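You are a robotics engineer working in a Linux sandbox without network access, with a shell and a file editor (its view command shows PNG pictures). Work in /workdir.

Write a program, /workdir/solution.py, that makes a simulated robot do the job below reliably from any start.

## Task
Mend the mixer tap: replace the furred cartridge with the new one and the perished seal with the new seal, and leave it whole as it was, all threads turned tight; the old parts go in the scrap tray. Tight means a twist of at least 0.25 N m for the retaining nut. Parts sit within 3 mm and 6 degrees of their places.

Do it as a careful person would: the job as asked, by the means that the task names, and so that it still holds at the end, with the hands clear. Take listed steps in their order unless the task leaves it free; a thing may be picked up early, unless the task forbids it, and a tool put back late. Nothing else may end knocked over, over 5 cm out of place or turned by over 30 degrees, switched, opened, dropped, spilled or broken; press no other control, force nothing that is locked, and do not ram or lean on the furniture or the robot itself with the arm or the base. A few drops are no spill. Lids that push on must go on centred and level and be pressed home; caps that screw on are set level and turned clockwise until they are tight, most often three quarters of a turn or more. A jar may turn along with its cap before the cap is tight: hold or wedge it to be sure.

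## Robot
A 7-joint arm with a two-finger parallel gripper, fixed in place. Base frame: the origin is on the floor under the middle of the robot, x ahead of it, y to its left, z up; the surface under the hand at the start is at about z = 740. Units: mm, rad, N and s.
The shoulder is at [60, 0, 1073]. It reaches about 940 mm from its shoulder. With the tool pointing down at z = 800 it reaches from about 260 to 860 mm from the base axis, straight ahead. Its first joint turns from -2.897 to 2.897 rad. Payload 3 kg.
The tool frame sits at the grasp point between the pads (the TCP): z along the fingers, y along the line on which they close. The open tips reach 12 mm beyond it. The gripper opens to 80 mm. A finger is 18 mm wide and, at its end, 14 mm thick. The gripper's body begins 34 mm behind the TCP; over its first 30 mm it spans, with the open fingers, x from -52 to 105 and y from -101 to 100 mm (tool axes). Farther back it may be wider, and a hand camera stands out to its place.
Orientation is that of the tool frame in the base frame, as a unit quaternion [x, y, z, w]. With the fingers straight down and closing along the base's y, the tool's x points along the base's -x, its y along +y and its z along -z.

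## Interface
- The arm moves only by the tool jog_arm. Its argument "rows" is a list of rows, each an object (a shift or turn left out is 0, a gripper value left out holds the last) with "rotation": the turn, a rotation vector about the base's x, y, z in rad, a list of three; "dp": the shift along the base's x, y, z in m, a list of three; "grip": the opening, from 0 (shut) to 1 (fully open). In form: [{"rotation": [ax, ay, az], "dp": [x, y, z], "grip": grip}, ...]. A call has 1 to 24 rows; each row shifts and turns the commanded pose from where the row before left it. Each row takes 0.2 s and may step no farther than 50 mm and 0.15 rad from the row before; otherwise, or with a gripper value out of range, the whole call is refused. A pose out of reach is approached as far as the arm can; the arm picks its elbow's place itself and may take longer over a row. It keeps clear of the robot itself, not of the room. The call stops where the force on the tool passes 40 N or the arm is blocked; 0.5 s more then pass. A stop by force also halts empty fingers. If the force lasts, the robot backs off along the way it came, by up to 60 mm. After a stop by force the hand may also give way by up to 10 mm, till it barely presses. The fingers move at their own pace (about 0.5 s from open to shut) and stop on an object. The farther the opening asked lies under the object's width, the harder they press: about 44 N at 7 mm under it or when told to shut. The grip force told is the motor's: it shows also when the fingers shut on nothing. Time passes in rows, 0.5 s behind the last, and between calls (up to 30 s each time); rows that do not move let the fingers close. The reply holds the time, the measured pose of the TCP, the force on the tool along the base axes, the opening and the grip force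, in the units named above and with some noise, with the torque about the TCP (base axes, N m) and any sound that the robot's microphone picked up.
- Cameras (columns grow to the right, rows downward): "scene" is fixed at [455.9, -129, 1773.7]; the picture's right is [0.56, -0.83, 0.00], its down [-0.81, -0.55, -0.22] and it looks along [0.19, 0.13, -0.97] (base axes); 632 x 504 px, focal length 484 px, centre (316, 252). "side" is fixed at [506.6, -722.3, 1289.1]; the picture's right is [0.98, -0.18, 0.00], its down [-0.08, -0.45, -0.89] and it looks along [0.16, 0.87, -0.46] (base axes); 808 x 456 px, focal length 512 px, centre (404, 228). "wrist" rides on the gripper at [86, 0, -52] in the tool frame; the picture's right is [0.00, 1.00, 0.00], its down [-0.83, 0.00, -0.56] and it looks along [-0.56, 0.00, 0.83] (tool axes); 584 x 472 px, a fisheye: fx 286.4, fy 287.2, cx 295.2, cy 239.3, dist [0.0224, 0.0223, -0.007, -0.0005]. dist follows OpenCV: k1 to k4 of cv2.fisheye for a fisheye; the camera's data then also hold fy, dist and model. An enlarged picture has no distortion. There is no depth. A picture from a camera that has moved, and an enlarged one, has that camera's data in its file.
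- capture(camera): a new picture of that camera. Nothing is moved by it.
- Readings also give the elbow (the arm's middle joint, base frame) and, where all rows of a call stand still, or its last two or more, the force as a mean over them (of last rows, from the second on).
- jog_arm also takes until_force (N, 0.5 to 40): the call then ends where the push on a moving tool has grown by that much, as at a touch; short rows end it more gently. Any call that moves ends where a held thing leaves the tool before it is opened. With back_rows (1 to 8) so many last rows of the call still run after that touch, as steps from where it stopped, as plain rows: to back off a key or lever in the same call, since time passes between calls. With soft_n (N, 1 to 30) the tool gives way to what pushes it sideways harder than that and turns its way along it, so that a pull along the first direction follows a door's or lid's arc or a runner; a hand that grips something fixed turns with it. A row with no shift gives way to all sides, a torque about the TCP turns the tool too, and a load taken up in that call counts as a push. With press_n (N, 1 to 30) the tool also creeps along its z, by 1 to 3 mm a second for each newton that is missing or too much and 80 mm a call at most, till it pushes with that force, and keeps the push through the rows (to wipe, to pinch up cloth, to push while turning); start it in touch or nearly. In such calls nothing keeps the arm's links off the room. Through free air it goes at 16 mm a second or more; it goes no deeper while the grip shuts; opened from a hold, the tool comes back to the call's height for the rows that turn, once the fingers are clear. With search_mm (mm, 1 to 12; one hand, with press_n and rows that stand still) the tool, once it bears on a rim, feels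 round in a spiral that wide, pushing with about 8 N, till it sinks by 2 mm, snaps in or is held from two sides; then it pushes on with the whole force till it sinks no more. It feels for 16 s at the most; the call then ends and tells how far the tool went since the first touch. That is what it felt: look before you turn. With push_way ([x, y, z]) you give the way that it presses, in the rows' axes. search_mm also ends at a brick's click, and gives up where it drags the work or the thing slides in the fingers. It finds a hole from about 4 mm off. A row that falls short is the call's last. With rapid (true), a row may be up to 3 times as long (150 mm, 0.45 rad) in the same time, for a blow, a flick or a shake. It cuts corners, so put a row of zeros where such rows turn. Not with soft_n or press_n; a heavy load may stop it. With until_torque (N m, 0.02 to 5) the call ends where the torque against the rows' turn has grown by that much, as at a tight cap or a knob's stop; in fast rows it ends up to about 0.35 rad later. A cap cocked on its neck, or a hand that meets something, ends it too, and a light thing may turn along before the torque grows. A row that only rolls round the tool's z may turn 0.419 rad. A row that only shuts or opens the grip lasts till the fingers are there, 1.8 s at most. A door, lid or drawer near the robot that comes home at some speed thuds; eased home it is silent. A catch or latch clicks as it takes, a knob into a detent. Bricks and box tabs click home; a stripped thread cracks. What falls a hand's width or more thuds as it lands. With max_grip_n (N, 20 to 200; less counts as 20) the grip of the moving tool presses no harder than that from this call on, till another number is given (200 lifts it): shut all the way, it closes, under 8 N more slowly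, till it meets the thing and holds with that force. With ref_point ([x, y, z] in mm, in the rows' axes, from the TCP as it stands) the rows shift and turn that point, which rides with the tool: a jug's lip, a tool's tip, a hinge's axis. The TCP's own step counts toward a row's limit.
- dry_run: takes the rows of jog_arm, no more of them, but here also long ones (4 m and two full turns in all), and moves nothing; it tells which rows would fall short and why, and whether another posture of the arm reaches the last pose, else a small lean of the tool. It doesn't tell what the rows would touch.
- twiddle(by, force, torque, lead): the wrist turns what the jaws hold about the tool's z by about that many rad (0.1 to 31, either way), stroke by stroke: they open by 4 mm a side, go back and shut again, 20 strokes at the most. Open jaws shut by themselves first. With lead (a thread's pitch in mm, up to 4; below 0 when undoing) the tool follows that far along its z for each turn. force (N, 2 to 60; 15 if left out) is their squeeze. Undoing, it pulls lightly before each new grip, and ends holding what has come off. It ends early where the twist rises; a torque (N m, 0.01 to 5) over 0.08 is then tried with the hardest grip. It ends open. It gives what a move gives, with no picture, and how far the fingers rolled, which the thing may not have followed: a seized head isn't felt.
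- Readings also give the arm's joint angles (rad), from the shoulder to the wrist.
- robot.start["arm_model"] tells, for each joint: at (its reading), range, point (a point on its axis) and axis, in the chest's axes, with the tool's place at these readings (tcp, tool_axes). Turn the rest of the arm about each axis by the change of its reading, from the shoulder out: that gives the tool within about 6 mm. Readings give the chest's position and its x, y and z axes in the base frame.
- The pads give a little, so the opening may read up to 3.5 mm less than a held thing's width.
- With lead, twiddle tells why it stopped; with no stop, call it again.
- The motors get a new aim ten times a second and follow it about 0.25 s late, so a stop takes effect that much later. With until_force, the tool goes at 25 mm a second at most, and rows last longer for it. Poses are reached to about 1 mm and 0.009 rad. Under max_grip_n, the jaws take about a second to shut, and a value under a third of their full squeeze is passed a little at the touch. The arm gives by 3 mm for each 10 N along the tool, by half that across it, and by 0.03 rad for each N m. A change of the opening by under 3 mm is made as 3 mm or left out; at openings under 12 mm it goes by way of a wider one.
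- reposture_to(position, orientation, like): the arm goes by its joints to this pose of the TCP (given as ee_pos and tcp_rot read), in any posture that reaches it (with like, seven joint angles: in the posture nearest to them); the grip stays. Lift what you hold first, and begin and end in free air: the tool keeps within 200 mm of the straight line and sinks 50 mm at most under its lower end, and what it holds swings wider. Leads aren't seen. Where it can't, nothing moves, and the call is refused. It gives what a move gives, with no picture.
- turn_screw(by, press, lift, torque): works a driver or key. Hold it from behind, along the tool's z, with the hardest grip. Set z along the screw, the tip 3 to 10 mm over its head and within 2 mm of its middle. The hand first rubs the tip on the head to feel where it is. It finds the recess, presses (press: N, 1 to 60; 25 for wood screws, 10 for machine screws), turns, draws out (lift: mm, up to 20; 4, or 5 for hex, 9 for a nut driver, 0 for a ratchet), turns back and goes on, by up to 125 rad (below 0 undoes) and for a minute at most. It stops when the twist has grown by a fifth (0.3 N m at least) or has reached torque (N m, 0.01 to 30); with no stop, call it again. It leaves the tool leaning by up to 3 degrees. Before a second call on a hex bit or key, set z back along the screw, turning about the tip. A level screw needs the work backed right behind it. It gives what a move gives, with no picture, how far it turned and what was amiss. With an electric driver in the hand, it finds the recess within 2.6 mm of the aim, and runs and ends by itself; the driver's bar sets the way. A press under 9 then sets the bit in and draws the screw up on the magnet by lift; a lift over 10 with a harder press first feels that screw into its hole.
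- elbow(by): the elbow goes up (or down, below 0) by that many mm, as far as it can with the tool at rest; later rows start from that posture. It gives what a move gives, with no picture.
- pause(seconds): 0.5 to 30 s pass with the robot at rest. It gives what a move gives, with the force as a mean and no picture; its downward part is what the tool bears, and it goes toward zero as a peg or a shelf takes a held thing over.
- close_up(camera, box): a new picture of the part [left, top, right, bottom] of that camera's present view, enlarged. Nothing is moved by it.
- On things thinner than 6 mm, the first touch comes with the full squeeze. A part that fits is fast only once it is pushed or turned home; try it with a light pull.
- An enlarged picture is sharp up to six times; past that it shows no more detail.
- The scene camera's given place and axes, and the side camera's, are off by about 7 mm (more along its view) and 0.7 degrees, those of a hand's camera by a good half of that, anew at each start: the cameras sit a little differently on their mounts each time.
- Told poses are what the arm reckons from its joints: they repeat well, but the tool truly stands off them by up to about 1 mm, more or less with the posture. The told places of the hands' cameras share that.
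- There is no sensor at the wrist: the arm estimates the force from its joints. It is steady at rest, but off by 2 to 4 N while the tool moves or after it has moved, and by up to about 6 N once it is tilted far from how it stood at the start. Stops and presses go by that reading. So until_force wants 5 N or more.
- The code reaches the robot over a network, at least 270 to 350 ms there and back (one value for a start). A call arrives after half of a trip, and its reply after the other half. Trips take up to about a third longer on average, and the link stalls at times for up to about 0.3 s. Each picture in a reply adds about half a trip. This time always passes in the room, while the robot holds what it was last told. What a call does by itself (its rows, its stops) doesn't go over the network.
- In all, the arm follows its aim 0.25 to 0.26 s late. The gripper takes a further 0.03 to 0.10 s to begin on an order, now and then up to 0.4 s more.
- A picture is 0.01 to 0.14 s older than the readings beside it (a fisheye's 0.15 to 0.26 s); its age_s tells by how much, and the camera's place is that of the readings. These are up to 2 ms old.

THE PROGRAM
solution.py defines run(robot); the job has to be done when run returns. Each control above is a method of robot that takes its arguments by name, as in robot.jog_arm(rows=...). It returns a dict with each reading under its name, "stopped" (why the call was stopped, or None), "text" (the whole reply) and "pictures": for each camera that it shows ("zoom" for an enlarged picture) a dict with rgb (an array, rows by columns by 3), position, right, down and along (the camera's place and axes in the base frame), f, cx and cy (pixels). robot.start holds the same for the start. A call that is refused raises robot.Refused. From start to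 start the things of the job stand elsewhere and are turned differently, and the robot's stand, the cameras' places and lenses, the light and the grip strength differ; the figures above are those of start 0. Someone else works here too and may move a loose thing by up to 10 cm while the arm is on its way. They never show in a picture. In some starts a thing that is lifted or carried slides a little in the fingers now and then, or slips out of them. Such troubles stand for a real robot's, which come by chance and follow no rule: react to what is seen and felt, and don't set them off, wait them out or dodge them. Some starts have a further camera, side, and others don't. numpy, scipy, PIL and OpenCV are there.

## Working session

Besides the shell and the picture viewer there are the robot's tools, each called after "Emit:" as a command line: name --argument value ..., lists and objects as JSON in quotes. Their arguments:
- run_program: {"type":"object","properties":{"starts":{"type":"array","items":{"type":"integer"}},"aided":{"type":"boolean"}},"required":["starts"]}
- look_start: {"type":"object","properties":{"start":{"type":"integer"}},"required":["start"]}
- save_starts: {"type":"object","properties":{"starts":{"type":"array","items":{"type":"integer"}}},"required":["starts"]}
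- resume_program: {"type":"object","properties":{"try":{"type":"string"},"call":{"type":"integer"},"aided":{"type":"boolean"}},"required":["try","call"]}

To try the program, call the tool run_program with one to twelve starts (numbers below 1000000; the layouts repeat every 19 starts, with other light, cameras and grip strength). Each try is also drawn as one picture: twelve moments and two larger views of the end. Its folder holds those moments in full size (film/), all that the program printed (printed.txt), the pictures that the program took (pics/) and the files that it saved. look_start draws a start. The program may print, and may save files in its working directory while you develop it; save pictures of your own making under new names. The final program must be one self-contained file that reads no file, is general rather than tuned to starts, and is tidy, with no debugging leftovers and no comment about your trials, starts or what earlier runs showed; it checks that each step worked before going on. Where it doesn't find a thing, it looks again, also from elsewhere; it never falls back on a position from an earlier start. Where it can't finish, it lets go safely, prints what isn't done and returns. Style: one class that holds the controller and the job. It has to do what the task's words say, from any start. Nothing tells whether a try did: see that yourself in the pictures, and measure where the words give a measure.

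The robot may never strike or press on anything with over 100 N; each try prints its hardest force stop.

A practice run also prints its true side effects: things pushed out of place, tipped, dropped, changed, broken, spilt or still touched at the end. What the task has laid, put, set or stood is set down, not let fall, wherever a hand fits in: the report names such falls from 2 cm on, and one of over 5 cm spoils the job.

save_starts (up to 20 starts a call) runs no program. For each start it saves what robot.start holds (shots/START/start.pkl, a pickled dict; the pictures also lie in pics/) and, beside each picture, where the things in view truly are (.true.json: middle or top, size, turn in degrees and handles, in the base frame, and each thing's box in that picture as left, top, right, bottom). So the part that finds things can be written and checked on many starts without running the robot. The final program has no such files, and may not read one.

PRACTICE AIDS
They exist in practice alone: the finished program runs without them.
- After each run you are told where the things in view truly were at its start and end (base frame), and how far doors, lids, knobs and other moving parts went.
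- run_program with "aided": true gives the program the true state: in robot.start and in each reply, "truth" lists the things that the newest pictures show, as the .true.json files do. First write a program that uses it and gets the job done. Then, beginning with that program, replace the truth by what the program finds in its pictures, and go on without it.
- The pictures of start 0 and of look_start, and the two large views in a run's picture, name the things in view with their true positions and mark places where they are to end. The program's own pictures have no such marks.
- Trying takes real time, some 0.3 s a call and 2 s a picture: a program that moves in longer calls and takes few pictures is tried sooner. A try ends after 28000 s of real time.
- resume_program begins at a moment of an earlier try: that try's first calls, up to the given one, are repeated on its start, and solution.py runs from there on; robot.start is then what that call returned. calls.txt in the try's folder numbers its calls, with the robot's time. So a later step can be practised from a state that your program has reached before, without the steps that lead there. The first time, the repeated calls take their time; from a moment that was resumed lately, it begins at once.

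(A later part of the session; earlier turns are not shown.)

```bash
cd /workdir; ls; wc -l src/*; cat build.py; cat src/a_geometry.py src/b_things.py src/c_init.py
```

```text
aided_step.py
base.py
build.py
dev_util.py
edit.py
last.sh
montage.py
pics
runs
shots
solution.py
src
start0
step.py
tmp
  194 src/a_geometry.py
   87 src/b_things.py
   49 src/c_init.py
  184 src/d_vision.py
  188 src/e_motion.py
  184 src/f_finding.py
  328 src/g_handling.py
   71 src/z_dev.py
 1285 total
import sys,glob
text=''.join(open(f).read() for f in sorted(glob.glob('/workdir/src/[a-y]_*.py')))
if sys.argv[1]=='final': text=''.join(l for l in text.splitlines(True) if '# DEV' not in l)
else: text+=open('/workdir/src/z_dev.py').read()+f"\nDROPS=lambda rng: {sys.argv[2] if len(sys.argv)>2 else '()'}\n"
open('/workdir/solution.py','w').write(text); compile(text,'s','exec'); print(len(text.splitlines()),'lines')
"""Mends a mixer tap: strips it, renews its cartridge and seal and builds it up again.

Lengths are in mm and angles in rad; a pose is a 4 x 4 matrix in the base frame.
Every thing is described by its shape. The same shape is matched to the edges in
the pictures, to find the thing, and is kept clear of the hand, to plan the moves.
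"""
from contextlib import suppress
from itertools import chain, islice, product
from operator import itemgetter
from types import SimpleNamespace

import cv2
import numpy as np
from numpy.linalg import inv, norm
from scipy.ndimage import distance_transform_edt
from scipy.optimize import least_squares
from scipy.spatial import cKDTree
from scipy.spatial.transform import Rotation


def frame(at=(0, 0, 0), yaw=0.0, pitch=0.0, roll=0.0):
    pose = np.eye(4)
    pose[:3, :3] = Rotation.from_euler("ZYX", [yaw, pitch, roll]).as_matrix()
    pose[:3, 3] = at
    return pose


def tool_frame(at, yaw, lean=0.0):
    """Fingers down. At yaw 0 the hand camera is towards -x; a lean above 0 lowers it."""
    return frame(at, yaw, np.pi - lean)


def twist(motion):
    """The pose of a shift and a rotation vector."""
    pose = np.eye(4)
    pose[:3, :3] = Rotation.from_rotvec(motion[3:]).as_matrix()
    pose[:3, 3] = motion[:3]
    return pose


def placed(pose, points):
    return np.asarray(points, float) @ pose[:3, :3].T + pose[:3, 3]


def shifted(pose, by):
    pose = pose.copy()
    pose[:3, 3] += by
    return pose


def changed(record, **fields):
    return SimpleNamespace(**{**vars(record), **fields})


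def heading(vector):
    return np.arctan2(vector[1], vector[0])


def wrapped(angle):
    return (angle + np.pi) % (2 * np.pi) - np.pi


def unit(vectors):
    return vectors / (norm(vectors, axis=-1, keepdims=True) + 1e-9)


def disc(radius, step):
    """Level offsets on a grid within a radius, the nearest first."""
    line = np.arange(-(radius // step), radius // step + 1) * step
    grid = np.stack(np.meshgrid(line, line, [0.0]), -1).reshape(-1, 3)
    grid = grid[norm(grid, axis=1) <= radius]
    return grid[np.argsort(norm(grid, axis=1), kind="stable")]


def ring(half, r, z, step):
    """Points and tangents of the level line that runs round a rectangle at distance r."""
    if not any(half):
        angle = np.linspace(0, 2 * np.pi, max(10, int(2 * np.pi * r / step)), endpoint=False)
        cos, sin = np.cos(angle), np.sin(angle)
        return np.c_[r * cos, r * sin, 0 * cos + z, -sin, cos, 0 * cos]
    x, y = half[0] + r, half[1] + r
    xs, ys = (np.linspace(-h, h, int(2 * h / step) + 2) for h in np.minimum(half, (x, y)))
    return np.array([(a, b, z, 1, 0, 0) for a in xs for b in (-y, y)]
                    + [(a, b, z, 0, 1, 0) for b in ys for a in (-x, x)], float)


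def solid(profile, half=(0, 0), centre=(0, 0), grain=7):
    """A profile of (r, z) corners swept round an upright axis, or round a rectangle."""
    profile, centre = np.array(profile, float), np.array([*centre, 0.0])
    step = max(2.5, sum(half) / 20)
    rims = np.vstack([ring(half, r, z, step) for r, z in profile if r > 0])
    closed = np.c_[np.where(profile[:, 0] > 0, profile[:, 0], -min(half)), profile[:, 1]]
    skin = np.vstack([ring(half, r, z, grain) for a, b in zip(closed, np.roll(closed, -1, 0))
                      if max(a[0], b[0]) > 0
                      for r, z in np.linspace(a, b, int(norm(a - b) / grain) + 1, endpoint=False)])
    corner = np.array([-10, profile[:, 1].min() - 40])
    cells = (np.c_[np.where(profile[:, 0] > 0, profile[:, 0], -20), profile[:, 1]] - corner) * 4
    inside = np.zeros((cells.max(0)[::-1] + 160).astype(int), np.uint8)
    cv2.fillPoly(inside, [np.round(cells).astype(np.int32)], 1)
    field = (distance_transform_edt(1 - inside) - distance_transform_edt(inside) + inside) / 4
    return SimpleNamespace(profile=profile, half=half, centre=centre, field=field, corner=corner,
                           rims=rims + [*centre, 0, 0, 0], skin=skin[:, :3] + centre)


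def box(x, y, z, grain=7):
    half = (np.ptp(x) / 2 - 1, np.ptp(y) / 2 - 1)
    return solid([(0, z[0]), (1, z[0]), (1, z[1]), (0, z[1])], half, (np.mean(x), np.mean(y)), grain)


def stud(x, y, z, r):
    return solid([(0, z - 1), (r, z), (0, z)], centre=(x, y))


def distance(shape, points):
    """How far points in a shape's own frame lie outside it; exact up to 40 mm."""
    result = np.inf
    for part in shape:
        x, y = (abs(points[..., i] - part.centre[i]) - part.half[i] for i in (0, 1))
        r = np.hypot(np.maximum(x, 0), np.maximum(y, 0)) + np.minimum(np.maximum(x, y), 0)
        row = np.clip((points[..., 2] - part.corner[1]) * 4 + 0.5, 0, part.field.shape[0] - 1)
        column = np.clip((r - part.corner[0]) * 4 + 0.5, 0, part.field.shape[1] - 1)
        result = np.minimum(result, part.field[row.astype(int), column.astype(int)])
    return result


def skin(shape):
    return np.vstack([part.skin for part in shape])


def contour(shape, eye):
    """Points and tangents of the edges of a shape that are seen from a point in its frame."""
    lines = [part.rims for part in shape]
    for part in shape:
        if any(part.half):
            continue
        away = eye - part.centre
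        for (r, low), (r_next, high) in zip(part.profile, part.profile[1:]):
            if r == r_next and high > low and r < norm(away[:2]):
                count = int((high - low) / 2.5) + 1
                for side, k in product((-1, 1), range(count)):
                    angle = heading(away) + side * np.arccos(r / norm(away[:2]))
                    point = r * np.cos(angle), r * np.sin(angle), low + (high - low) * (k + 0.5) / count
                    lines.append([[*(part.centre + point), 0, 0, 1]])
    lines = np.vstack(lines)
    steps = np.r_[1.5:46:2.2, 50:200:14][:, None]
    rays = lines[:, None, :3] + unit(eye - lines[:, :3])[:, None] * steps
    return lines[distance(shape, rays).min(1) > -0.2]


def project(view, points):
    x, y, z = np.moveaxis((points - view.pose[:3, 3]) @ view.pose[:3, :3], -1, 0)
    if view.dist is None:
        gain = 1 / np.maximum(z, 1)
    else:
        r = np.hypot(x, y) + 1e-9
        angle = np.minimum(np.arctan2(r, z), 1.7)
        gain = angle * np.polyval([*view.dist[::-1], 1], angle ** 2) / r
    return np.stack([x * gain, y * gain], -1) * view.focal + view.centre


def scale(view, point):
    """Pixels to the mm at a point."""
    return view.focal[0] / norm(point - view.pose[:3, 3])


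def sampled(image, pixels, *layer):
    u, v = (np.clip(pixels[..., i] + 0.5, 0, image.shape[-1 - i] - 1).astype(int) for i in (0, 1))
    return image[(*layer, v, u)]


def spots(image, size):
    """Stands out where an image has a round, bright spot of a size."""
    smooth = cv2.GaussianBlur(image, (0, 0), size)
    uu, vv, uv = (cv2.Sobel(smooth, -1, *order) for order in ((2, 0), (0, 2), (1, 1)))
    return (-(uu + vv) / 2 - np.hypot((uu - vv) / 2, uv)) * size ** 2


def relief(image):
    return cv2.GaussianBlur(image, (0, 0), 2.3) - cv2.GaussianBlur(image, (0, 0), 3.7)


def peak(image, pixel, reach, least):
    """Where an image has its peak near a pixel, or None."""
    if pixel is None or (pixel < reach + 2).any() or (pixel > np.array(image.shape[::-1]) - reach - 3).any():
        return None
    left, top = np.round(pixel).astype(int) - reach
    window = image[top:top + 2 * reach + 1, left:left + 2 * reach + 1]
    v, u = np.unravel_index(window.argmax(), window.shape)
    if window[v, u] < least or {u, v} & {0, 2 * reach}:
        return None
    before, at, after = np.c_[window[v, u - 1:u + 2], window[v - 1:v + 2, u]]
    return (left + u, top + v) + (before - after) / (2 * (before + after) - 4 * at)


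def resting(points, middle, yaw, pitch, roll=0.0):
    """The pose at which a turned shape touches the ground, with its middle over the origin."""
    pose = frame(yaw=yaw, pitch=pitch, roll=roll) @ frame(-middle)
    return shifted(pose, -UP * placed(pose, points)[:, 2].min())


def tip_reach(lean):
    """How far the finger tips stand below the grasp point."""
    return 12 * np.cos(lean) + 9 * abs(np.sin(lean))


def thing(name, shape, colour, patch, rests=((0, 0),), leans=(), **more):
    """A thing: `patch` is the least area of its colour, `rests` the (pitch, roll) it can lie at."""
    points = skin(shape)
    middle, half = (points.max(0) + points.min(0)) / 2, np.ptp(points, axis=0) / 2
    size = norm(points - middle, axis=1).max()
    step = max(3, size / 25)
    is_round = not any(shape[0].half)

    def poses(attitudes):
        for pitch, roll in attitudes:
            count = 1 if is_round and abs(np.sin(pitch)) < 0.1 else int(2.6 * size / step)
            yield from (resting(points, middle, 2 * np.pi * k / count, pitch, roll) for k in range(count))

    return SimpleNamespace(name=name, shape=shape, colour=colour, patch=patch, skin=points,
                           middle=middle, half=half, size=size, step=step, round=is_round,
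                           rests=list(poses(rests)), leans=list(poses((pitch, 0) for pitch in leans)),
                           pose=None, last=None, **more)


def middle_of(item):
    return placed(item.pose, item.middle)


UP = np.array([0.0, 0.0, 1.0])
YAWS = np.arange(-6, 6) * np.pi / 6
BACK = frame(-50 * UP)  # from a grasp to where its approach begins
STILL = {"dp": [0, 0, 0]}
OPEN = 80
SLIDE = 12  # how far a carried part may slide down in the fingers
FOUND = 0.5  # the least share of a thing's edges that has to show in a picture

# How far a match may shift and turn a guess: of a part, and of a thing that stands level.
LOOSE = (8, 8, 8, 0.2, 0.2, 0.2)
LEVEL = (30, 30, 2, 0.003, 0.003, 0.2)

# The ranges of hue (degrees) and saturation, with the table taken as grey, and the least share
# of its thing that a colour covers.
COLOURS = {"red": (-15, 18, 0.45, 1, 0.6), "wood": (20, 38, 0.35, 0.7, 0.4),
           "yellow": (34, 56, 0.55, 1, 0.6), "khaki": (36, 58, 0.22, 0.62, 0.75),
           "brown": (10, 46, 0.15, 0.62, 0.6), "blue": (205, 240, 0.56, 1, 0.3),
           "slate": (195, 230, 0.28, 0.65, 0.25), "grey": (-40, 320, 0, 0.33, 0.6)}

# Shapes, each in its own frame: the origin is the middle of its foot.
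CARTRIDGE = [solid([(0, 0), (11, 0), (12.4, 1.5), (12.4, 36), (8.4, 36), (8.4, 48.2),
                    (4, 48.2), (4, 71.2), (0, 72)])]
SEAL = [solid([(9, 0.6), (13.8, 0.6), (13.8, 4.4), (9, 4.4)])]
NUT = [solid([(16.9, 0.6), (19.25, 0.6), (19.25, 19.6), (9.1, 19.6), (9.1, 16), (16.9, 16)])]
DOME = [solid([(20.85, 1.2), (23.3, 1.2), (23.3, 23.5), (20.95, 27.9), (9.55, 29), (9.55, 24),
               (20.85, 22)])]
DOTS = np.array([(11.2, -6, 22.2), (11.2, 6, 22.2)])  # the handle's blue and red marks
HANDLE = [box((-77.5, 19.6), (-19, 19), (15.6, 21.7)),
          solid([(4.5, 0.3), (11.2, 0.3), (11.2, 15.6), (4.5, 15.6)]), *(stud(*dot, 2) for dot in DOTS)]
LEVER_TIP = (-77.5, 0, 15.6)
HANDLE_REST, HANDLE_ON_TIP = -0.23, -1.32  # its pitch as it lies on the table, and as it is stood up
SCREWS = np.array([(x, y, 8.5) for x in (-42, 42) for y in (-66, 66)])
NECK_TOP, STEM_TOP = 129, 166
BODY = [box((-24, 24), (-24, 24), (7, 117.5)), box((-119, -24), (-20.5, 20.5), (92, 114)),
        solid([(13.3, 117.5), (16, 117.5), (16, NECK_TOP), (13.3, NECK_TOP)])]
TAP = [box((-55, 55), (-79.5, 79.5), (0, 7)), *(stud(*screw, 3.7) for screw in SCREWS), *BODY]
TRAY = [solid([(0, 0), (8, 0), (13, 27.5), (10, 27.5), (6, 4), (0, 4)], (52, 42))]
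PEG = (28, 0, 23)  # where the new seal sits on the spares block
BLOCK = [box((-60, 60), (-30, 30), (0, 13)), stud(-27, 0, 13, 13.5),
         solid([(0, 13), (7.5, 13), (7.5, 27), (0, 27)], centre=PEG[:2])]
LEAFLET = [box((0, 302), (-210, 210), (-2, 0), 20)]

# The hand in the tool frame, and the finger that stands on the side of +y when shut.
PALM = [box((-24, 24), (y, y + 51), (-60, -34), 9) for y in (-102, -51, 0, 51)]
HAND = skin([*PALM, box((-32, 32), (-102, 102), (-100, -60), 16), box((-52, -20), (-22, 22), (-100, -45), 12),
             box((66, 77), (-16, 16), (-44, -34)), box((66, 90), (-16, 16), (-54, -44)),
             box((20, 104), (-16, 16), (-80, -54), 12),
             solid([(0, -260), (50, -260), (50, -100), (0, -100)], grain=22)])
FINGER = [box((-9, 9), (0, 14), (-10, 12), 5), box((-10, 10), (2, 26), (-34, -10))]
FINGER_SKIN = skin(FINGER)
WRIST = skin([solid([(0, -65), (40, -65), (70, -30), (70, 30), (40, 65), (0, 65)], grain=22)])


class TapMender:
    """The controller and the job. A step that fails raises RuntimeError and is tried anew."""

    def __init__(self, robot):
        self.robot = robot
        self.reading = robot.start
        self.aim = self.tool  # the commanded pose, from which the next rows count
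        self.heard = ""
        self.dice, self.unrest = np.random.default_rng(0), 0  # to vary a grasp that failed
        self.held = None
        self.hold = None  # the held part's pose in the tool frame
        self.mount = np.eye(4)  # how the hand camera sits off its told place
        self.wide = None  # the hand camera's last wide view
        self.grey = {}  # the table's colour in each camera
        self.table = 740.0

        model = robot.start["arm_model"]
        joints = np.array(model["point"])
        self.shoulder = joints[1] + robot.start["chest position"]
        self.arm_length = norm(joints[3] - joints[1]) + norm(joints[4] - joints[3])
        self.wrist_back = (model["tcp"] - joints[4]) @ model["axis"][6]
        self.wrist_aside = norm(np.cross(model["tcp"] - joints[4], model["axis"][6]))
        self.roll_range = model["range"][6]

        # seat: the height of a part's foot in the tap. grips: where it can be held, each as
        # the height on its axis, its width there and the level that the tips must stay above.
        quarter = np.pi / 2
        any_way = dict(rests=((0, 0), (quarter, 0), (np.pi, 0)), leans=(0.4, 0.8, 1.2, 2, 2.4, 2.8),
                       turns=((0,), (quarter, -quarter), (np.pi,)))
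        cartridge = dict(rests=((0, 0), (quarter, 0)), leans=(0.95, 1.25, 1.9, 2.2), turns=((0,), (quarter, -quarter)), seat=94,
                         grips=[(50, 16.5, 38), (62, 8, 50), (22, 25, 8)])
        seal = dict(leans=(0.4, 0.8, 1.2), turns=((0,),), seat=130, grips=[(2.5, 27.5, 0.3)])
        self.handle = thing("handle", HANDLE, "grey", 1200, seat=151, grips=[(18, 39, 3)],
                            rests=((HANDLE_REST, 0), (0, np.pi), (0, 1.08), (0, -1.08)),
                            leans=(-0.55, 0.1, 0.4, 2.8, 3.5), turns=((HANDLE_REST,), (HANDLE_ON_TIP,), (np.pi,)))
        self.dome = thing("trim dome", DOME, "grey", 600, seat=118, grips=[(14, 47, 7)], **any_way)
        self.nut = thing("retaining nut", NUT, "yellow", 300, seat=120, grips=[(10, 38.5, 4.5)], **any_way)
        self.old_seal = thing("perished seal", SEAL, "brown", 100, **seal)
        self.new_seal = thing("new seal", SEAL, "red", 100, **seal)
        self.old_cartridge = thing("furred cartridge", CARTRIDGE, "khaki", 250, **cartridge)
        self.new_cartridge = thing("new cartridge", CARTRIDGE, "blue", 100, **cartridge)
        self.tap = thing("tap", TAP, "slate", 4000)
        self.tray = thing("scrap tray", TRAY, "yellow", 6000)
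        self.block = thing("spares block", BLOCK, "wood", 2500)
        self.leaflet = thing("leaflet", LEAFLET, "grey", 0, ((-1.065, 0),))
        self.parts = [self.handle, self.dome, self.nut, self.old_seal, self.old_cartridge,
                      self.new_cartridge, self.new_seal]
        self.things = [self.tap, self.leaflet, self.tray, self.block, *self.parts]
```

```bash
cd /workdir; cat src/d_vision.py src/e_motion.py
```

```text
    # ---- Pictures

    def look(self, camera="wrist"):
        self.command("jog_arm", rows=[STILL])
        picture = self.robot.capture(camera=camera)["pictures"][camera]
        rgb = picture["rgb"]
        self.grey.setdefault(camera, np.median(rgb[rgb.max(2) > 20], axis=0))
        view = self.view(picture, camera)
        if camera == "wrist":
            self.wide = view
        return view

    def look_closely(self, point, radius):
        """An enlarged picture of the room round a point, by the hand camera."""
        self.command("jog_arm", rows=[STILL])
        lens = changed(self.wide, pose=self.tool @ inv(self.wide.tool) @ self.wide.pose)
        half = np.clip(radius * lens.focal[0] / norm(point - lens.pose[:3, 3]), 45, 225)
        limit = np.array(lens.rgb.shape[1::-1])
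        centre = np.clip(project(lens, point), half, limit - half)
        corners = [int(value) for value in (*(centre - half), *(centre + half))]
        return self.view(self.robot.close_up(camera="wrist", box=corners)["pictures"]["zoom"], "wrist")

    def view(self, picture, camera):
        """A picture with its camera's corrected pose, its colours and its edges (u, v, normal)."""
        pose = np.eye(4)
        pose[:3] = np.column_stack([picture[key] for key in ("right", "down", "along", "position")])
        if camera == "wrist":
            pose = self.tool @ self.mount @ inv(self.tool) @ pose
        rgb = np.asarray(picture["rgb"], np.float32)
        smooth = cv2.GaussianBlur(rgb, (0, 0), 1.3 if picture["f"] > 700 else 0.8)
        hsv = cv2.cvtColor(smooth / np.float32(self.grey[camera]), cv2.COLOR_RGB2HSV)
        red, green, blue = np.moveaxis(np.log(smooth + 25), 2, 0)
        layers = np.dstack([(red + green + blue) / 3, (red - green) / 2, (green - blue) / 2]) * 2500
        du, dv = cv2.Sobel(layers, -1, 1, 0), cv2.Sobel(layers, -1, 0, 1)
        strongest = (du ** 2 + dv ** 2).argmax(2)[..., None]
        du, dv = (np.take_along_axis(slope, strongest, 2)[..., 0] for slope in (du, dv))
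        grain = np.median(np.hypot(du, dv)[rgb.max(2) > 8])
        v, u = np.nonzero(cv2.Canny(np.int16(du), np.int16(dv), 2.6 * grain, 4.5 * grain, L2gradient=True))
        return SimpleNamespace(
            camera=camera, rgb=rgb, pose=pose,
            focal=np.array([picture["f"], picture.get("fy", picture["f"])]),
            centre=np.array([picture["cx"], picture["cy"]]),
            dist=picture["dist"] if picture.get("model") == "fisheye" else None,
            tool=self.tool, width=self.width, hue=(hsv[..., 0] + 40) % 360 - 40, saturation=hsv[..., 1],
            edges=np.c_[u, v, np.arctan2(dv[v, u], du[v, u])])

    def evidence(self, item, view, raised=False):
        """What a view offers for one thing, without what other things cover or explain."""
        covers = []
        if view.camera == "wrist":
            covers = [(PALM, view.tool)] + [(FINGER, view.tool @ frame(yaw=turn) @ frame((0, view.width / 2, 0)))
                                            for turn in (0, np.pi)]
        if self.held and self.held is not item:
            covers.append((self.held.shape, view.tool @ self.hold))
        if not raised:
            others = [self.tap, self.leaflet, *self.parts]
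            covers += [(BODY if other is self.tap else other.shape, other.pose) for other in others
                       if other is not item and other.pose is not None]
        hidden = np.ones(view.hue.shape, np.uint8)
        hidden[2:-2, 2:-2] = 0
        for shape, pose in covers:
            for piece in shape:
                points = placed(pose, piece.skin)
                points = points[placed(inv(view.pose), points)[:, 2] > 5]
                for strip in np.array_split(points[np.argsort(points @ pose[:3, 1])], 1 + len(points) // 300):
                    if len(strip) > 2:
                        cv2.fillConvexPoly(hidden, cv2.convexHull(np.int32(project(view, strip))), 1)
        hue_from, hue_to, least, most, _ = COLOURS[item.colour]
        coloured = np.uint8((view.hue >= hue_from) & (view.hue <= hue_to) & (hidden == 0)
                            & (view.saturation >= least) & (view.saturation <= most))
        edges = view.edges[sampled(hidden, view.edges) == 0]
        gaps = np.ones((12, *hidden.shape), np.float32)
        for index, gap in enumerate(gaps):
            u, v, _ = edges[abs(np.sin(edges[:, 2] - index * np.pi / 12)) < 0.3].astype(int).T
            gap[v, u] = 0
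            gap[:] = cv2.distanceTransform(np.uint8(gap), cv2.DIST_L2, 3).clip(0, 999)
        return changed(view, edges=edges, hidden=hidden, gaps=gaps, coloured=cv2.dilate(coloured, np.ones((3, 3))))

    # ---- Matching shapes to pictures

    def trace(self, item, pose, seen):
        """A thing's edge points, their pixels and normals, and how the pixels follow a shift."""
        lines = contour(item.shape, placed(inv(pose), seen.pose[:3, 3]))
        if self.is_sunk(item, pose):
            lines = lines[placed(pose, lines[:, :3])[:, 2] > self.table + NECK_TOP - 1]
        points = placed(pose, lines[:, :3])
        pixels = project(seen, points)
        along = project(seen, placed(pose, lines[:, :3] + 0.1 * lines[:, 3:])) - pixels
        follow = np.stack([project(seen, points + step) - pixels for step in np.eye(3)], -1)
        return points, pixels, heading(along.T) + np.pi / 2, follow

    @staticmethod
    def colour_fit(item, seen, pixels):
        share = sampled(seen.coloured, pixels).sum(-1) / (1 + (sampled(seen.hidden, pixels) == 0).sum(-1))
        return np.minimum(1, share / COLOURS[item.colour][4])

    def slide(self, item, pose, seen, offsets, tolerance):
        """The best (score, pose) among shifted copies of a pose."""
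        _, pixels, normals, follow = self.trace(item, pose, seen)
        some = np.linspace(0, len(pixels) - 1, 90).astype(int)
        pixels = pixels[some] + np.einsum("nij,kj->kni", follow[some], offsets)
        gaps = sampled(seen.gaps, pixels, np.round(normals[some] * 12 / np.pi).astype(int) % 12)
        near = 1 / (1 + (gaps / max(1.5, tolerance * scale(seen, pose[:3, 3]))) ** 2)
        scores = np.where(sampled(seen.hidden, pixels), 0.35, near).mean(1) * self.colour_fit(item, seen, pixels)
        return scores.max(), shifted(pose, offsets[scores.argmax()])

    def settle(self, item, pose, views, slack, axes=np.eye(3)):
        """Draws a pose onto the edges, as far as six allowances let it; gives (score, pose)."""
        middle = placed(pose, item.middle)
        stiffness = np.diag(1 / np.square(slack))
        total = np.zeros(6)
        for tolerance in item.step * np.array([1, 0.8, 0.6, 0.4, 0.3, 0.2, 0.15, 0.15, 0.25]):
            matrix, pull, score, count = stiffness.copy(), -stiffness @ total, 0, 0
            for seen in views:
                points, pixels, normals, follow = self.trace(item, pose, seen)
                zoom = scale(seen, middle)
                reach = max(1.2, tolerance * zoom)
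                edges = seen.edges[(abs(seen.edges[:, :2] - pixels.mean(0)) < np.ptp(pixels, axis=0)).all(1)]
                if len(edges) == 0:
                    return 0, pose
                keys = [np.c_[at / reach, 1.5 * np.cos(2 * angle), 1.5 * np.sin(2 * angle)]
                        for at, angle in ((edges[:, :2], edges[:, 2]), (pixels, normals))]
                gaps, nearest = cKDTree(keys[0]).query(keys[1])
                shown = sampled(seen.hidden, pixels) == 0
                weights = np.exp(-gaps ** 2 / 2) * shown
                across = np.c_[np.cos(normals), np.sin(normals)] / zoom
                misses = ((edges[nearest, :2] - pixels) * across).sum(1)
                slopes = np.einsum("ni,nij->nj", across, follow)
                slopes = np.c_[slopes @ axes, np.cross(points - middle, slopes) @ axes]
                trust = weights * (zoom / reach) ** 2 / 10
                matrix += slopes.T @ (slopes * trust[:, None])
                pull += slopes.T @ (misses * trust)
                surface = project(seen, placed(pose, item.skin))
                score += weights.sum() * (self.is_sunk(item, pose) or self.colour_fit(item, seen, surface))
                count += shown.sum() + 0.3 * (~shown).sum()
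            step = np.linalg.solve(matrix, pull)
            total += step
            pose = frame(middle) @ twist(np.r_[axes @ step[:3], axes @ step[3:]]) @ frame(-middle) @ pose
            middle = placed(pose, item.middle)
        return score / count, pose

    def match(self, item, seen, poses, offsets, slack, axes=np.eye(3)):
        """The best (score, pose) near any of some poses, shifted by any of some offsets."""
        guesses = sorted((self.slide(item, pose, seen, offsets, 0.7 * item.step) for pose in poses),
                         key=lambda guess: -guess[0])
        return max((self.settle(item, pose, [seen], slack, axes) for _, pose in guesses[:4]),
                   key=lambda result: result[0])

    def match_resting(self, item, seen, place, propped=False):
        """The best (score, pose) of a thing that lies about a place, or is propped up there."""
        poses, heights = (item.rests + item.leans, (0, 8, 16, 24, 32)) if propped else (item.rests, (0,))
        slack = LOOSE if item in self.parts else LEVEL
        offsets = np.vstack([disc(13 * item.step, item.step) + height * UP for height in heights])
        return self.match(item, seen, [shifted(rest, place) for rest in poses], offsets, slack)

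    def scan(self, item, view, place, radius):
        """The poses, best first, at which a wide view seems to show a thing round a place."""
        seen = self.evidence(item, view)
        v, u = np.nonzero(seen.coloured)
        patches, edges = cKDTree(np.c_[u, v]), cKDTree(seen.edges[:, :2])
        tiles = []
        for offset in disc(radius, 18 * item.step):
            tile = np.array([*place[:2], self.table]) + offset
            pixel, zoom = project(seen, tile + 15 * UP), scale(seen, tile)
            window = max(item.size, 40) * zoom
            area = patches.query_ball_point(pixel, window, return_length=True) / zoom ** 2
            length = edges.query_ball_point(pixel, window, return_length=True) / zoom
            if area >= item.patch and length > 3 * item.size and 300 < norm(tile[:2]) < (950 if item in self.parts else 1200):
                tiles.append((norm(offset) - 150 * min(area / (item.patch + 1), 2), tile))
        found = []
        for _, tile in sorted(tiles, key=lambda entry: entry[0])[:36]:
            score, pose = self.match_resting(item, seen, tile)
            if score > 0.7 * FOUND:
                tile = np.array([*placed(pose, item.middle)[:2], self.table])
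                found.append(self.match_resting(item, seen, tile))
                if found[-1][0] > (1.5 if item is self.dome else 1.25) * FOUND:
                    break
        poses = []
        for score, pose in sorted(found, key=lambda result: -result[0]):
            if score > 0.75 * FOUND and all(norm(pose[:2, 3] - other[:2, 3]) > 30 for other in poses):
                poses.append(pose)
        self.scores = sorted([round(float(f[0]),2) for f in found])[::-1][:4]  # DEV
        return poses[:3]

    # ---- Moving

    @property
    def tool(self):
        turn = Rotation.from_quat(self.reading["tcp_rot"]).as_rotvec()
        return twist(np.r_[self.reading["ee_pos"], turn])

    @property
    def width(self):
        return self.reading["gripper_width"]

    def command(self, name, **arguments):
        """Runs one control and gives the reason why it stopped, if it did."""
        try:
            self.reading = getattr(self.robot, name)(**arguments)
        except self.robot.Refused as refusal:
            raise RuntimeError(f"the robot refused {name}: {refusal}") from None
        stop = self.reading["stopped"] or ""
        self.heard += str(self.reading.get("heard") or "")
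        short = "out of reach" in self.reading["text"]
        if stop or short or name != "jog_arm":
            self.aim = self.tool
        if self.held and ("left the tool" in stop or self.width < min(g[1] for g in self.held.grips) - 6):
            part, self.held = self.held, None
            part.last = self.tool[:3, 3]
            raise RuntimeError(f"the {part.name} slipped out of the fingers")
        if short or "passed its limit" in stop or "blocked" in stop:
            raise RuntimeError(f"the arm did not get through: {stop or 'out of reach'}")
        return stop

    @staticmethod
    def rows_through(poses):
        return [{"dp": ((b - a)[:3, 3] / 1000).tolist(),
                 "rotation": Rotation.from_matrix(b[:3, :3] @ a[:3, :3].T).as_rotvec().tolist()}
                for a, b in zip(poses, poses[1:])]

    def coordinates(self, pose):
        """Place, yaw, pitch and roll of a tool pose; the yaw is counted as the last joint turns."""
        yaw, pitch, roll = Rotation.from_matrix(pose[:3, :3] * [-1, 1, -1]).as_euler("ZYX")
        middle = heading(pose[:3, 3] - self.shoulder) - np.mean(self.roll_range)
        return np.r_[pose[:3, 3], middle + wrapped(yaw - middle), pitch, roll]

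    def between(self, start, goal, step, turn=0.13):
        """The poses on the straight way to a goal, without the start."""
        a, b = self.coordinates(start), self.coordinates(goal)
        count = int(max(norm((b - a)[:3]) / step, norm((b - a)[3:]) / turn)) + 1
        return [frame(q[:3], *q[3:]) @ frame(pitch=np.pi) for q in np.linspace(a, b, count + 1)[1:]]

    def move(self, *goals, step=30, **options):
        """Goes straight from goal to goal; tells whether a touch ended that early."""
        poses = [self.aim]
        for goal in goals:
            poses += self.between(poses[-1], goal, step) + [goal]
        rows = self.rows_through(poses[:-1])
        for first in range(0, len(rows), 24):
            self.aim = poses[min(first + 24, len(rows))]
            if self.command("jog_arm", rows=rows[first:first + 24], **options):
                return True
        if norm((self.aim - self.tool)[:3, 3]) > 12 or abs(self.aim - self.tool)[:3, :3].max() > 0.1:
            self.aim = self.tool
            raise RuntimeError("the arm fell short of its goal")
        return False

    def feel(self, goal, step=3, force=6):
        """Creeps to a goal or till it touches; gives the way that is left."""
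        touched = self.move(goal, step=step, until_force=force)
        return norm((goal - self.tool)[:3, 3]) if touched else 0.0

    def grip(self, opening):
        self.command("jog_arm", rows=[{"grip": float(min(opening / OPEN, 1))}, STILL, STILL])

    # ---- Planning

    def wrist_at(self, pose):
        flange = placed(pose, (0, 0, -self.wrist_back))
        to_elbow = self.shoulder + 150 * UP - flange
        return flange + self.wrist_aside * unit(to_elbow - (to_elbow @ pose[:3, 2]) * pose[:3, 2])

    def reaches(self, pose, spare=8):
        roll = heading(pose[:3, 3] - self.shoulder) - self.coordinates(pose)[3]
        return (self.roll_range[0] + 0.15 < roll < self.roll_range[1] - 0.15 and norm(pose[:2, 3]) > 300
                and norm(placed(pose, -self.wrist_back * UP)[:2]) > 300
                and 235 < norm(self.wrist_at(pose) - self.shoulder) < self.arm_length - spare)

    def can_follow(self, *goals):
        """Asks the robot whether its joints allow a way through leaning poses."""
        if all(goal[2, 2] < -0.95 for goal in goals):
            return True
        poses = [self.aim]
        for goal in goals:
            poses += self.between(poses[-1], goal, 400, 1.0)
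        try:
            return "would fall short" not in self.robot.dry_run(rows=self.rows_through(poses))
        except self.robot.Refused:
            return False

    def room(self, points, *ignored):
        """The least distance, up to 40 mm, from some points to the things on the table."""
        least = 40.0
        for item in self.things:
            if item.pose is not None and item not in (self.held, *ignored):
                local = placed(inv(item.pose), points)
                local = local[(abs(local - item.middle) < item.half + least).all(1)]
                if len(local):
                    least = min(least, distance(item.shape, local).min())
        return least

    def hand_at(self, pose, width):
        finger = FINGER_SKIN + (0, width / 2, 0)
        return np.vstack([placed(pose, np.vstack([finger, finger * (1, -1, 1), HAND])),
                          WRIST + self.wrist_at(pose)])

    def free_room(self, pose, width):
        """The room round the hand and what it holds, even if that slides, the table included."""
        points = self.hand_at(pose, width)
        if self.held:
            held = placed(pose @ self.hold, self.held.skin)
            points = np.vstack([points, held, held - SLIDE * UP])
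        return min(self.room(points), points[:, 2].min() - self.table)

    def ease(self, pose, width, part):
        """How well the hand fits in where it takes or leaves a part: above 0 if it does at all."""
        points = self.hand_at(pose, width)
        fingers, rest = np.split(points, [2 * len(FINGER_SKIN)])
        if rest[:, 2].min() < self.table + 1:
            return -1
        low = fingers[:, 2] < fingers[:, 2].min() + 12
        fingers[:, 2] = np.maximum(fingers[:, 2], fingers[:, 2].min() + 4.5)
        above = self.room(np.vstack([fingers[~low], rest]), part) - 4
        tips = self.room(fingers[low], part) - 1.5 if above > 0 else -1
        return min(above, 12) + min(tips, 6) if tips > 0 else -1

    def floor(self, pose, width, lowest):
        """How low the tool can sink from above onto a pose's place with room to spare."""
        height = max(self.table + 330, lowest)
        level = None
        while True:
            spare = self.free_room(shifted(pose, UP * (height - pose[2, 3])), width) - 9
            if spare < 0:
                return level
            if height <= lowest:
                return lowest
            level, height = height, max(lowest, height - max(spare, 6))

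    def route(self, goal):
        """The corners of the lowest way to a goal that passes over everything, or None."""
        poses = [self.aim, *self.between(self.aim, goal, 14, 0.12)]
        floors = [self.floor(pose, self.width, min(self.aim[2, 3], goal[2, 3])) for pose in poses]
        if None in floors:
            return None
        floors = np.array([self.aim[2, 3], *np.maximum(floors[1:], floors[:-1]), goal[2, 3]])
        levels = np.minimum(np.maximum.accumulate(floors), np.maximum.accumulate(floors[::-1])[::-1])[1:-1]
        corners, first = [], 0
        for last in range(1, len(poses)):
            if last == len(levels) or np.ptp(levels[first:last + 1]) > 25:
                level = levels[first:last].max()
                corners += [shifted(poses[i], UP * (level - poses[i][2, 3])) for i in (first, last)]
                first = last
        return [*corners, goal] if all(self.reaches(corner, 2) for corner in corners[1:]) else None

    def travel(self, goal):
        """Goes to a pose in free air, by way of a place nearer the robot if need be."""
        corners = self.route(goal)
        if corners is None:
            inner = self.shoulder + unit((self.aim + goal)[:3, 3] * (1, 1, 0)) * 480
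            via = tool_frame([*inner[:2], self.table + 230], self.coordinates(goal)[3])
            if self.route(via):
                self.move(*self.route(via))
                corners = self.route(goal)
        if corners is None:
            raise RuntimeError("there is no clear way for the hand")
        self.move(*corners, step=30 if self.held else 42)

    def can_hover(self, pose, width):
        return self.reaches(pose) and self.floor(pose, width, pose[2, 3]) == pose[2, 3]

    @staticmethod
    def best(options, worth, bonus):
        """Yields the (cost, ...) options of some worth, best first; what it lacks of a bonus adds to the cost."""
        rated = []
        for cost, *option in [*sorted(options, key=itemgetter(0)), (np.inf,)]:
            rated.sort(key=itemgetter(0))
            while rated and rated[0][0] <= cost:
                yield rated.pop(0)
            gain = worth(*option) if option else 0
            if gain > 0:
                rated.append((cost + bonus - gain, *option))
```

```bash
cd /workdir; cat src/f_finding.py src/z_dev.py
```

```text
    # ---- Finding things

    def on_tap(self, pose):
        x, y, z = placed(inv(self.tap.pose), pose[:3, 3])
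        return np.hypot(x, y) < 12 and 85 < z < STEM_TOP + 5 and pose[2, 2] > 0.8

    def is_sunk(self, item, pose):
        return item.shape is CARTRIDGE and self.on_tap(pose)

    def in_tray(self, part):
        return (abs(placed(inv(self.tray.pose), middle_of(part))) < (58, 48, 48)).all()

    def seat_of(self, part):
        return shifted(self.tap.pose, UP * part.seat)

    def wide_views(self, place):
        """Views of the table from over a place, then from other sides and by the fixed cameras."""
        over = np.clip(norm(place[:2]) - 130, 330, 640)
        for turn, out, yaw in ((0, over, 0), (0.4, 620, -1.4), (-0.4, 620, 1.4), (0, 330, 0),
                               (0.9, 380, 0), (-0.9, 380, 0)):
            bearing = np.clip(heading(place) + turn, -1.3, 1.3)
            self.travel(tool_frame(placed(frame(yaw=bearing), (out, 0, self.table + 345)), bearing + yaw))
            for camera in sorted(self.robot.start["pictures"], reverse=True):
                if camera == "wrist" or out != over and yaw == 0:
                    yield self.look(camera)

    def sight(self, item, place, radius, views=99):
        """Sets the pose of a large thing from wide views; tells whether it was seen."""
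        item.pose = None
        for _, view in zip(range(views), self.wide_views(place)):
            item.pose = next(iter(self.scan(item, view, place, radius)), None)
            if item.pose is not None:
                return True
        return False

    def calibrate(self):
        """Measures the tap's pose and the hand camera's mount by the marks on the tap."""
        self.mount = np.eye(4)
        tap, marks = self.tap.pose, np.vstack([DOTS + UP * self.handle.seat, SCREWS])
        views, sightings = [], []
        for back, height, yaw, lean in ((30, 270, 0, 0), (10, 225, 0, -0.3), (10, 225, 0, 0.4),
                                        (0, 225, -1.5, 0), (0, 225, 1.5, 0), (0, 210, 0, 0)):
            pose = tap @ tool_frame((-back, 0, height), yaw, lean)
            if self.reaches(pose):
                self.travel(pose)
                views.append(self.look())
        for view in views:
            red, green, blue = np.moveaxis(np.log(view.rgb + 25), 2, 0)
            first, second = project(view, placed(tap, marks[:2]))
            reds = cv2.dilate(spots(red - (green + blue) / 2, 2.2), np.ones((5, 5)))
            pairs = np.minimum(spots(blue - (red + green) / 2, 2.2),
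                               np.roll(reds, np.round(first - second).astype(int), (1, 0)))
            pair = peak(pairs, first, 45, 0.1)
            if pair is not None:
                warmth = relief(view.rgb[..., 0] - view.rgb[..., 2])
                sightings += [(view, 0, peak(-warmth, pair, 4, 0)),
                              (view, 1, peak(warmth, pair + second - first, 5, 0))]

        def expected(guess, view, mark):
            lens = changed(view, pose=view.tool @ twist(guess[:6]) @ inv(view.tool) @ view.pose)
            return project(lens, placed(tap @ frame(guess[6:9], guess[9]), marks[mark]))

        def misses(guess):
            seen = [2 * (expected(guess, view, mark) - pixel) for view, mark, pixel in sightings if pixel is not None]
            return np.concatenate([guess[:3] / 4, guess[3:6] / 0.006, *seen])

        guess = least_squares(misses, np.zeros(10), loss="soft_l1", x_scale="jac").x
        for view in views:
            warmth = relief(np.log((view.rgb[..., 0] + 25) / (view.rgb[..., 2] + 25)))
            sightings += [(view, mark, peak(warmth, expected(guess, view, mark), 8, 0.04)) for mark in range(2, 6)]
        guess = least_squares(misses, guess, loss="soft_l1", x_scale="jac").x
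        guess = least_squares(misses, guess, loss="cauchy", f_scale=2, x_scale="jac").x
        self.note("cal", guess, (norm(misses(guess)[6:].reshape(-1, 2), axis=1) < 3).sum(), np.median(norm(misses(guess)[6:].reshape(-1, 2), axis=1)) / 2)  # DEV
        if (norm(misses(guess)[6:].reshape(-1, 2), axis=1) < 3).sum() < 16:
            raise RuntimeError("the marks on the tap did not show clearly")
        self.mount, self.tap.pose = twist(guess[:6]), tap @ frame(guess[6:9], guess[9])
        self.table = self.tap.pose[2, 3]

    def find_tap(self):
        place = placed(frame(yaw=heading(self.tool[:3, 3]) / 2), (700, 0, 0))
        for radius in (750, 90):
            if not self.sight(self.tap, place, radius):
                raise RuntimeError("the tap is nowhere to be seen")
            place = self.tap.pose[:3, 3]
        self.calibrate()
        for part in self.parts[:5]:
            part.pose = self.seat_of(part)

    def survey(self):
        """Finds what stands round the tap."""
        axis = self.tap.pose[:3, 3]
        view = next(self.wide_views(axis))
        for item, offset in ((self.leaflet, 220), (self.tray, 0), (self.block, 0), (self.new_cartridge, 0)):
            place = placed(self.tap.pose, (offset, 0, 0))
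            item.pose = next(iter(self.scan(item, view, place, 480)), None)
            if item.pose is None and not self.sight(item, place, 600) and item is not self.leaflet:
                raise RuntimeError(f"the {item.name} is nowhere to be seen")
            self.note("survey", item, self.scores)  # DEV
        self.new_seal.pose = self.block.pose @ frame(PEG)

    def close_views(self, part, point, radius):
        """What the hand camera shows of a part near a point, from one side after another."""
        def sight_line(pose):
            eye = (pose @ inv(self.wide.tool) @ self.wide.pose)[:3, 3]
            ray = point + unit(eye - point) * np.arange(30, norm(eye - point), 8)[:, None]
            return self.can_hover(pose, self.width) and 2 * min(self.room(ray, part), 15)

        raised = point[2] > self.table + 90
        usual = heading((self.tap.pose if part.round or part.pose is None else part.pose)[:, 0])
        options = [(4 * abs(turn) + 40 * lean + away / 5, tool_frame(point, usual + turn, lean) @ frame(-away * UP))
                   for turn, lean, away in product(YAWS, (0, 0.3, 0.6), (65, 100, 160, 230))]
        sides = []
        for _, pose in self.best(options, sight_line, 30):
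            if all(side @ pose[:3, 1] < 0.6 for side in sides) and self.can_follow(pose):
                sides.append(pose[:3, 1])
                self.travel(pose)
                yield self.evidence(part, self.look_closely(point, radius), raised)

    def confirm(self, part):
        """Tells whether a part is where it should be, and corrects its pose a little if so."""
        slack = (1, 1, 4, 0.03, 0.03, 0.05) if self.on_tap(part.pose) else (6, 6, 1, 0.05, 0.05, 0.15)
        for _, seen in zip(range(2), self.close_views(part, middle_of(part), part.size + 20)):
            score, pose = self.match(part, seen, [part.pose], disc(2 * slack[0], 1.5), slack)
            self.note("confirm", part, score, pose=pose, seen=seen)  # DEV
            if score > 1.2 * FOUND:
                part.pose = pose
                return True
        return False

    def examine(self, part, place):
        """Tells whether a part lies on or a little over a place, and sets its pose if so."""
        views, guesses = [], []
        for _, seen in zip(range(2), self.close_views(part, place + 15 * UP, part.size + 35)):
            views.append(seen)
            score, pose = self.match_resting(part, seen, place, propped=True)
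            self.note("examine", part, score, pose=pose, seen=seen)  # DEV
            guesses += [pose, pose @ frame(part.middle, roll=np.pi) @ frame(-part.middle)]
            if score < 0.9 * FOUND and len(views) == 1:
                return False
        score, pose = max((self.settle(part, guess, views, LOOSE) for guess in guesses),
                          key=lambda result: result[0], default=(0, None))
        self.note("examined", part, score, pose=pose)  # DEV
        if score > FOUND:
            is_flipped_ring = part.shape is SEAL and pose[2, 2] < 0
            part.pose = pose @ frame(2 * part.middle, roll=np.pi) if is_flipped_ring else pose
        return part.pose is not None

    def likely_places(self, part, last):
        """The places to examine for a part that was last known to be at a point."""
        on_top = [placed(self.tap.pose, (x, 0, z)) for x, z in ((0, part.seat), (0, 140), (-70, 114))]
        if norm((last - on_top[0])[:2]) < 15:
            yield on_top.pop(0)
        for count, view in enumerate(self.wide_views(last)):
            for pose in self.scan(part, view, last, 350 if count == 0 else 600):
                yield np.array([*placed(pose, part.middle)[:2], self.table])
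            if count == 1:
                yield from on_top

    def locate(self, part):
        """Makes sure of a part's pose, and searches for the part if it is not where it was."""
        if part.pose is not None:
            if self.confirm(part):
                return
            part.last, part.pose = middle_of(part), None
        print(f"Looking for the {part.name}.")
        if not any(self.examine(part, place) for place in self.likely_places(part, part.last)):
            raise RuntimeError(f"the {part.name} is nowhere to be seen")

    def look_at_hold(self):
        """Measures how the held part sits in the fingers, where it may have slid."""
        part = self.held
        view = self.look_closely(placed(self.tool @ self.hold, part.middle), part.size + 16)
        seen = self.evidence(part, view, raised=True)
        poses = [view.tool @ frame(pitch=pitch) @ self.hold for pitch in np.arange(-5, 6) * 0.07]
        axes = view.tool[:3, :3]
        offsets = np.array(list(product(range(-9, 10), [0], range(-2, min(int(2 * part.half[2]), 24))))) @ axes.T
        score, pose = self.match(part, seen, poses, offsets, (5, 1, 3, 0.02, 0.2, 0.02), axes)
        as_gripped = self.settle(part, view.tool @ self.hold, [seen], (0.7, 0.5, 0.3, 0.01, 0.02, 0.01), axes)
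        self.note("hold", part, score, (inv(view.tool) @ pose - self.hold)[:3, 3], pose=pose, seen=seen)  # DEV
        self.note("hold", part, as_gripped[0], (inv(view.tool) @ as_gripped[1] - self.hold)[:3, 3], pose=as_gripped[1])  # DEV
        score, pose = (score, pose) if score > as_gripped[0] + 0.06 else as_gripped
        if score > FOUND:
            self.hold = inv(view.tool) @ pose


import pickle as _pickle, time as _time, traceback as _tb
from PIL import Image as _Image
np.set_printoptions(precision=1, suppress=True, linewidth=200)
_NAMES = {'handle': 'mixer handle', 'leaflet': 'tap leaflet'}


class Spy:
    def __init__(s, robot):
        s.r = robot; s.start = robot.start; s.Refused = robot.Refused; s.truth = {}; s.n = 0; s.f = open('trace.txt', 'w'); s.take(robot.start)
    def take(s, r):
        for t in r.get('truth') or []: s.truth[t['name']] = t
    def __getattr__(s, name):
        def call(**k):
            s.n += 1
            r = getattr(s.r, name)(**k); s.take(r)
            a = {x: (len(y) if x == 'rows' else y) for x, y in k.items()}
            print(s.n, name, a, *[r.get(x) for x in ('clock', 'ee_pos', 'contact_force', 'gripper_width', 'joint angles', 'heard', 'stopped', 'would fall short') if r.get(x) is not None], file=s.f, flush=True)
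            return r
        return call


class Dev(TapMender):
    shots = 0
    def note(s, *a, pose=None, seen=None):
        out = []
        for x in a:
            if isinstance(x, SimpleNamespace):
                p = pose if pose is not None else (s.tool @ s.hold if x is s.held else x.pose)
                out.append(x.name)
                if p is None: continue
                c = placed(p, x.middle); t = s.robot.truth.get(_NAMES.get(x.name, x.name))
                out += [c, 'tilt', round(np.degrees(np.arccos(np.clip(p[2, 2], -1, 1))))]
                if t and 'centre' in t and a[0] in ('survey', 'confirm', 'examine', 'examined', 'hold', 'tray'): out += ['ERR', c - t['centre'], t['tilt']]
                if seen is not None:
                    o = seen.rgb.astype(np.uint8)
                    for u, v in s.trace(x, p, seen)[1]: cv2.circle(o, (int(u * 16), int(v * 16)), 20, (0, 255, 0), -1, cv2.LINE_AA, 4)
                    _Image.fromarray(o).save(f'o{s.robot.n:04d}_{a[0]}.jpg', quality=80)
            elif isinstance(x, np.ndarray) and x.shape == (6,): out += [x[:3], np.degrees(x[3:5]).round()]
            else: out.append(round(float(x), 2) if isinstance(x, (float, np.floating)) else x)
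        print('##', s.robot.n, round(_time.process_time()), *out, file=s.robot.f, flush=True)
    def view(s, picture, camera):
        s.log.append(dict(n=s.robot.n, camera=camera, pic=picture, p=s.reading['ee_pos'], q=s.reading['tcp_rot'], w=s.width, mount=s.mount, table=s.table, grey=dict(s.grey),
                          poses={t.name: t.pose for t in s.things}, held=s.held and s.held.name, hold=s.hold, truth=dict(s.robot.truth)))
        return super().view(picture, camera)
    def let_go(s):
        s.note('SETBACK', _tb.format_exc().strip().split('\n')[-1]); super().let_go()
    def lift(s):
        super().lift()
        s.lifts += 1
        s.armed = s.lifts in s.drops
    def travel(s, goal):
        if s.armed and s.held:
            s.armed = False
            c = s.route(goal); poses = [s.aim]
            for g in c: poses += s.between(poses[-1], g, 30)
            rows = s.rows_through(poses)[:24]; k = int(s.rng.uniform(0.1, 0.9) * len(rows)); rows = rows[:k + 2]
            rows[k]['grip'] = (s.width + 10) / 80; s.aim = poses[len(rows)]
            s.note('INJECT', s.held, poses[k][:3, 3])
            s.command('jog_arm', rows=rows); s.grip(0)
        super().travel(goal)


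def run(robot):
    m = Dev(Spy(robot)); m.log = []; m.lifts = 0; m.armed = False
    m.rng = np.random.default_rng(int(robot.start['pictures']['wrist']['rgb'].sum()))
    m.drops = DROPS(m.rng)
    try: m.mend()
    finally:
        m.note('END', m.reading['clock']); _pickle.dump(m.log, open('log.pkl', 'wb'))
```

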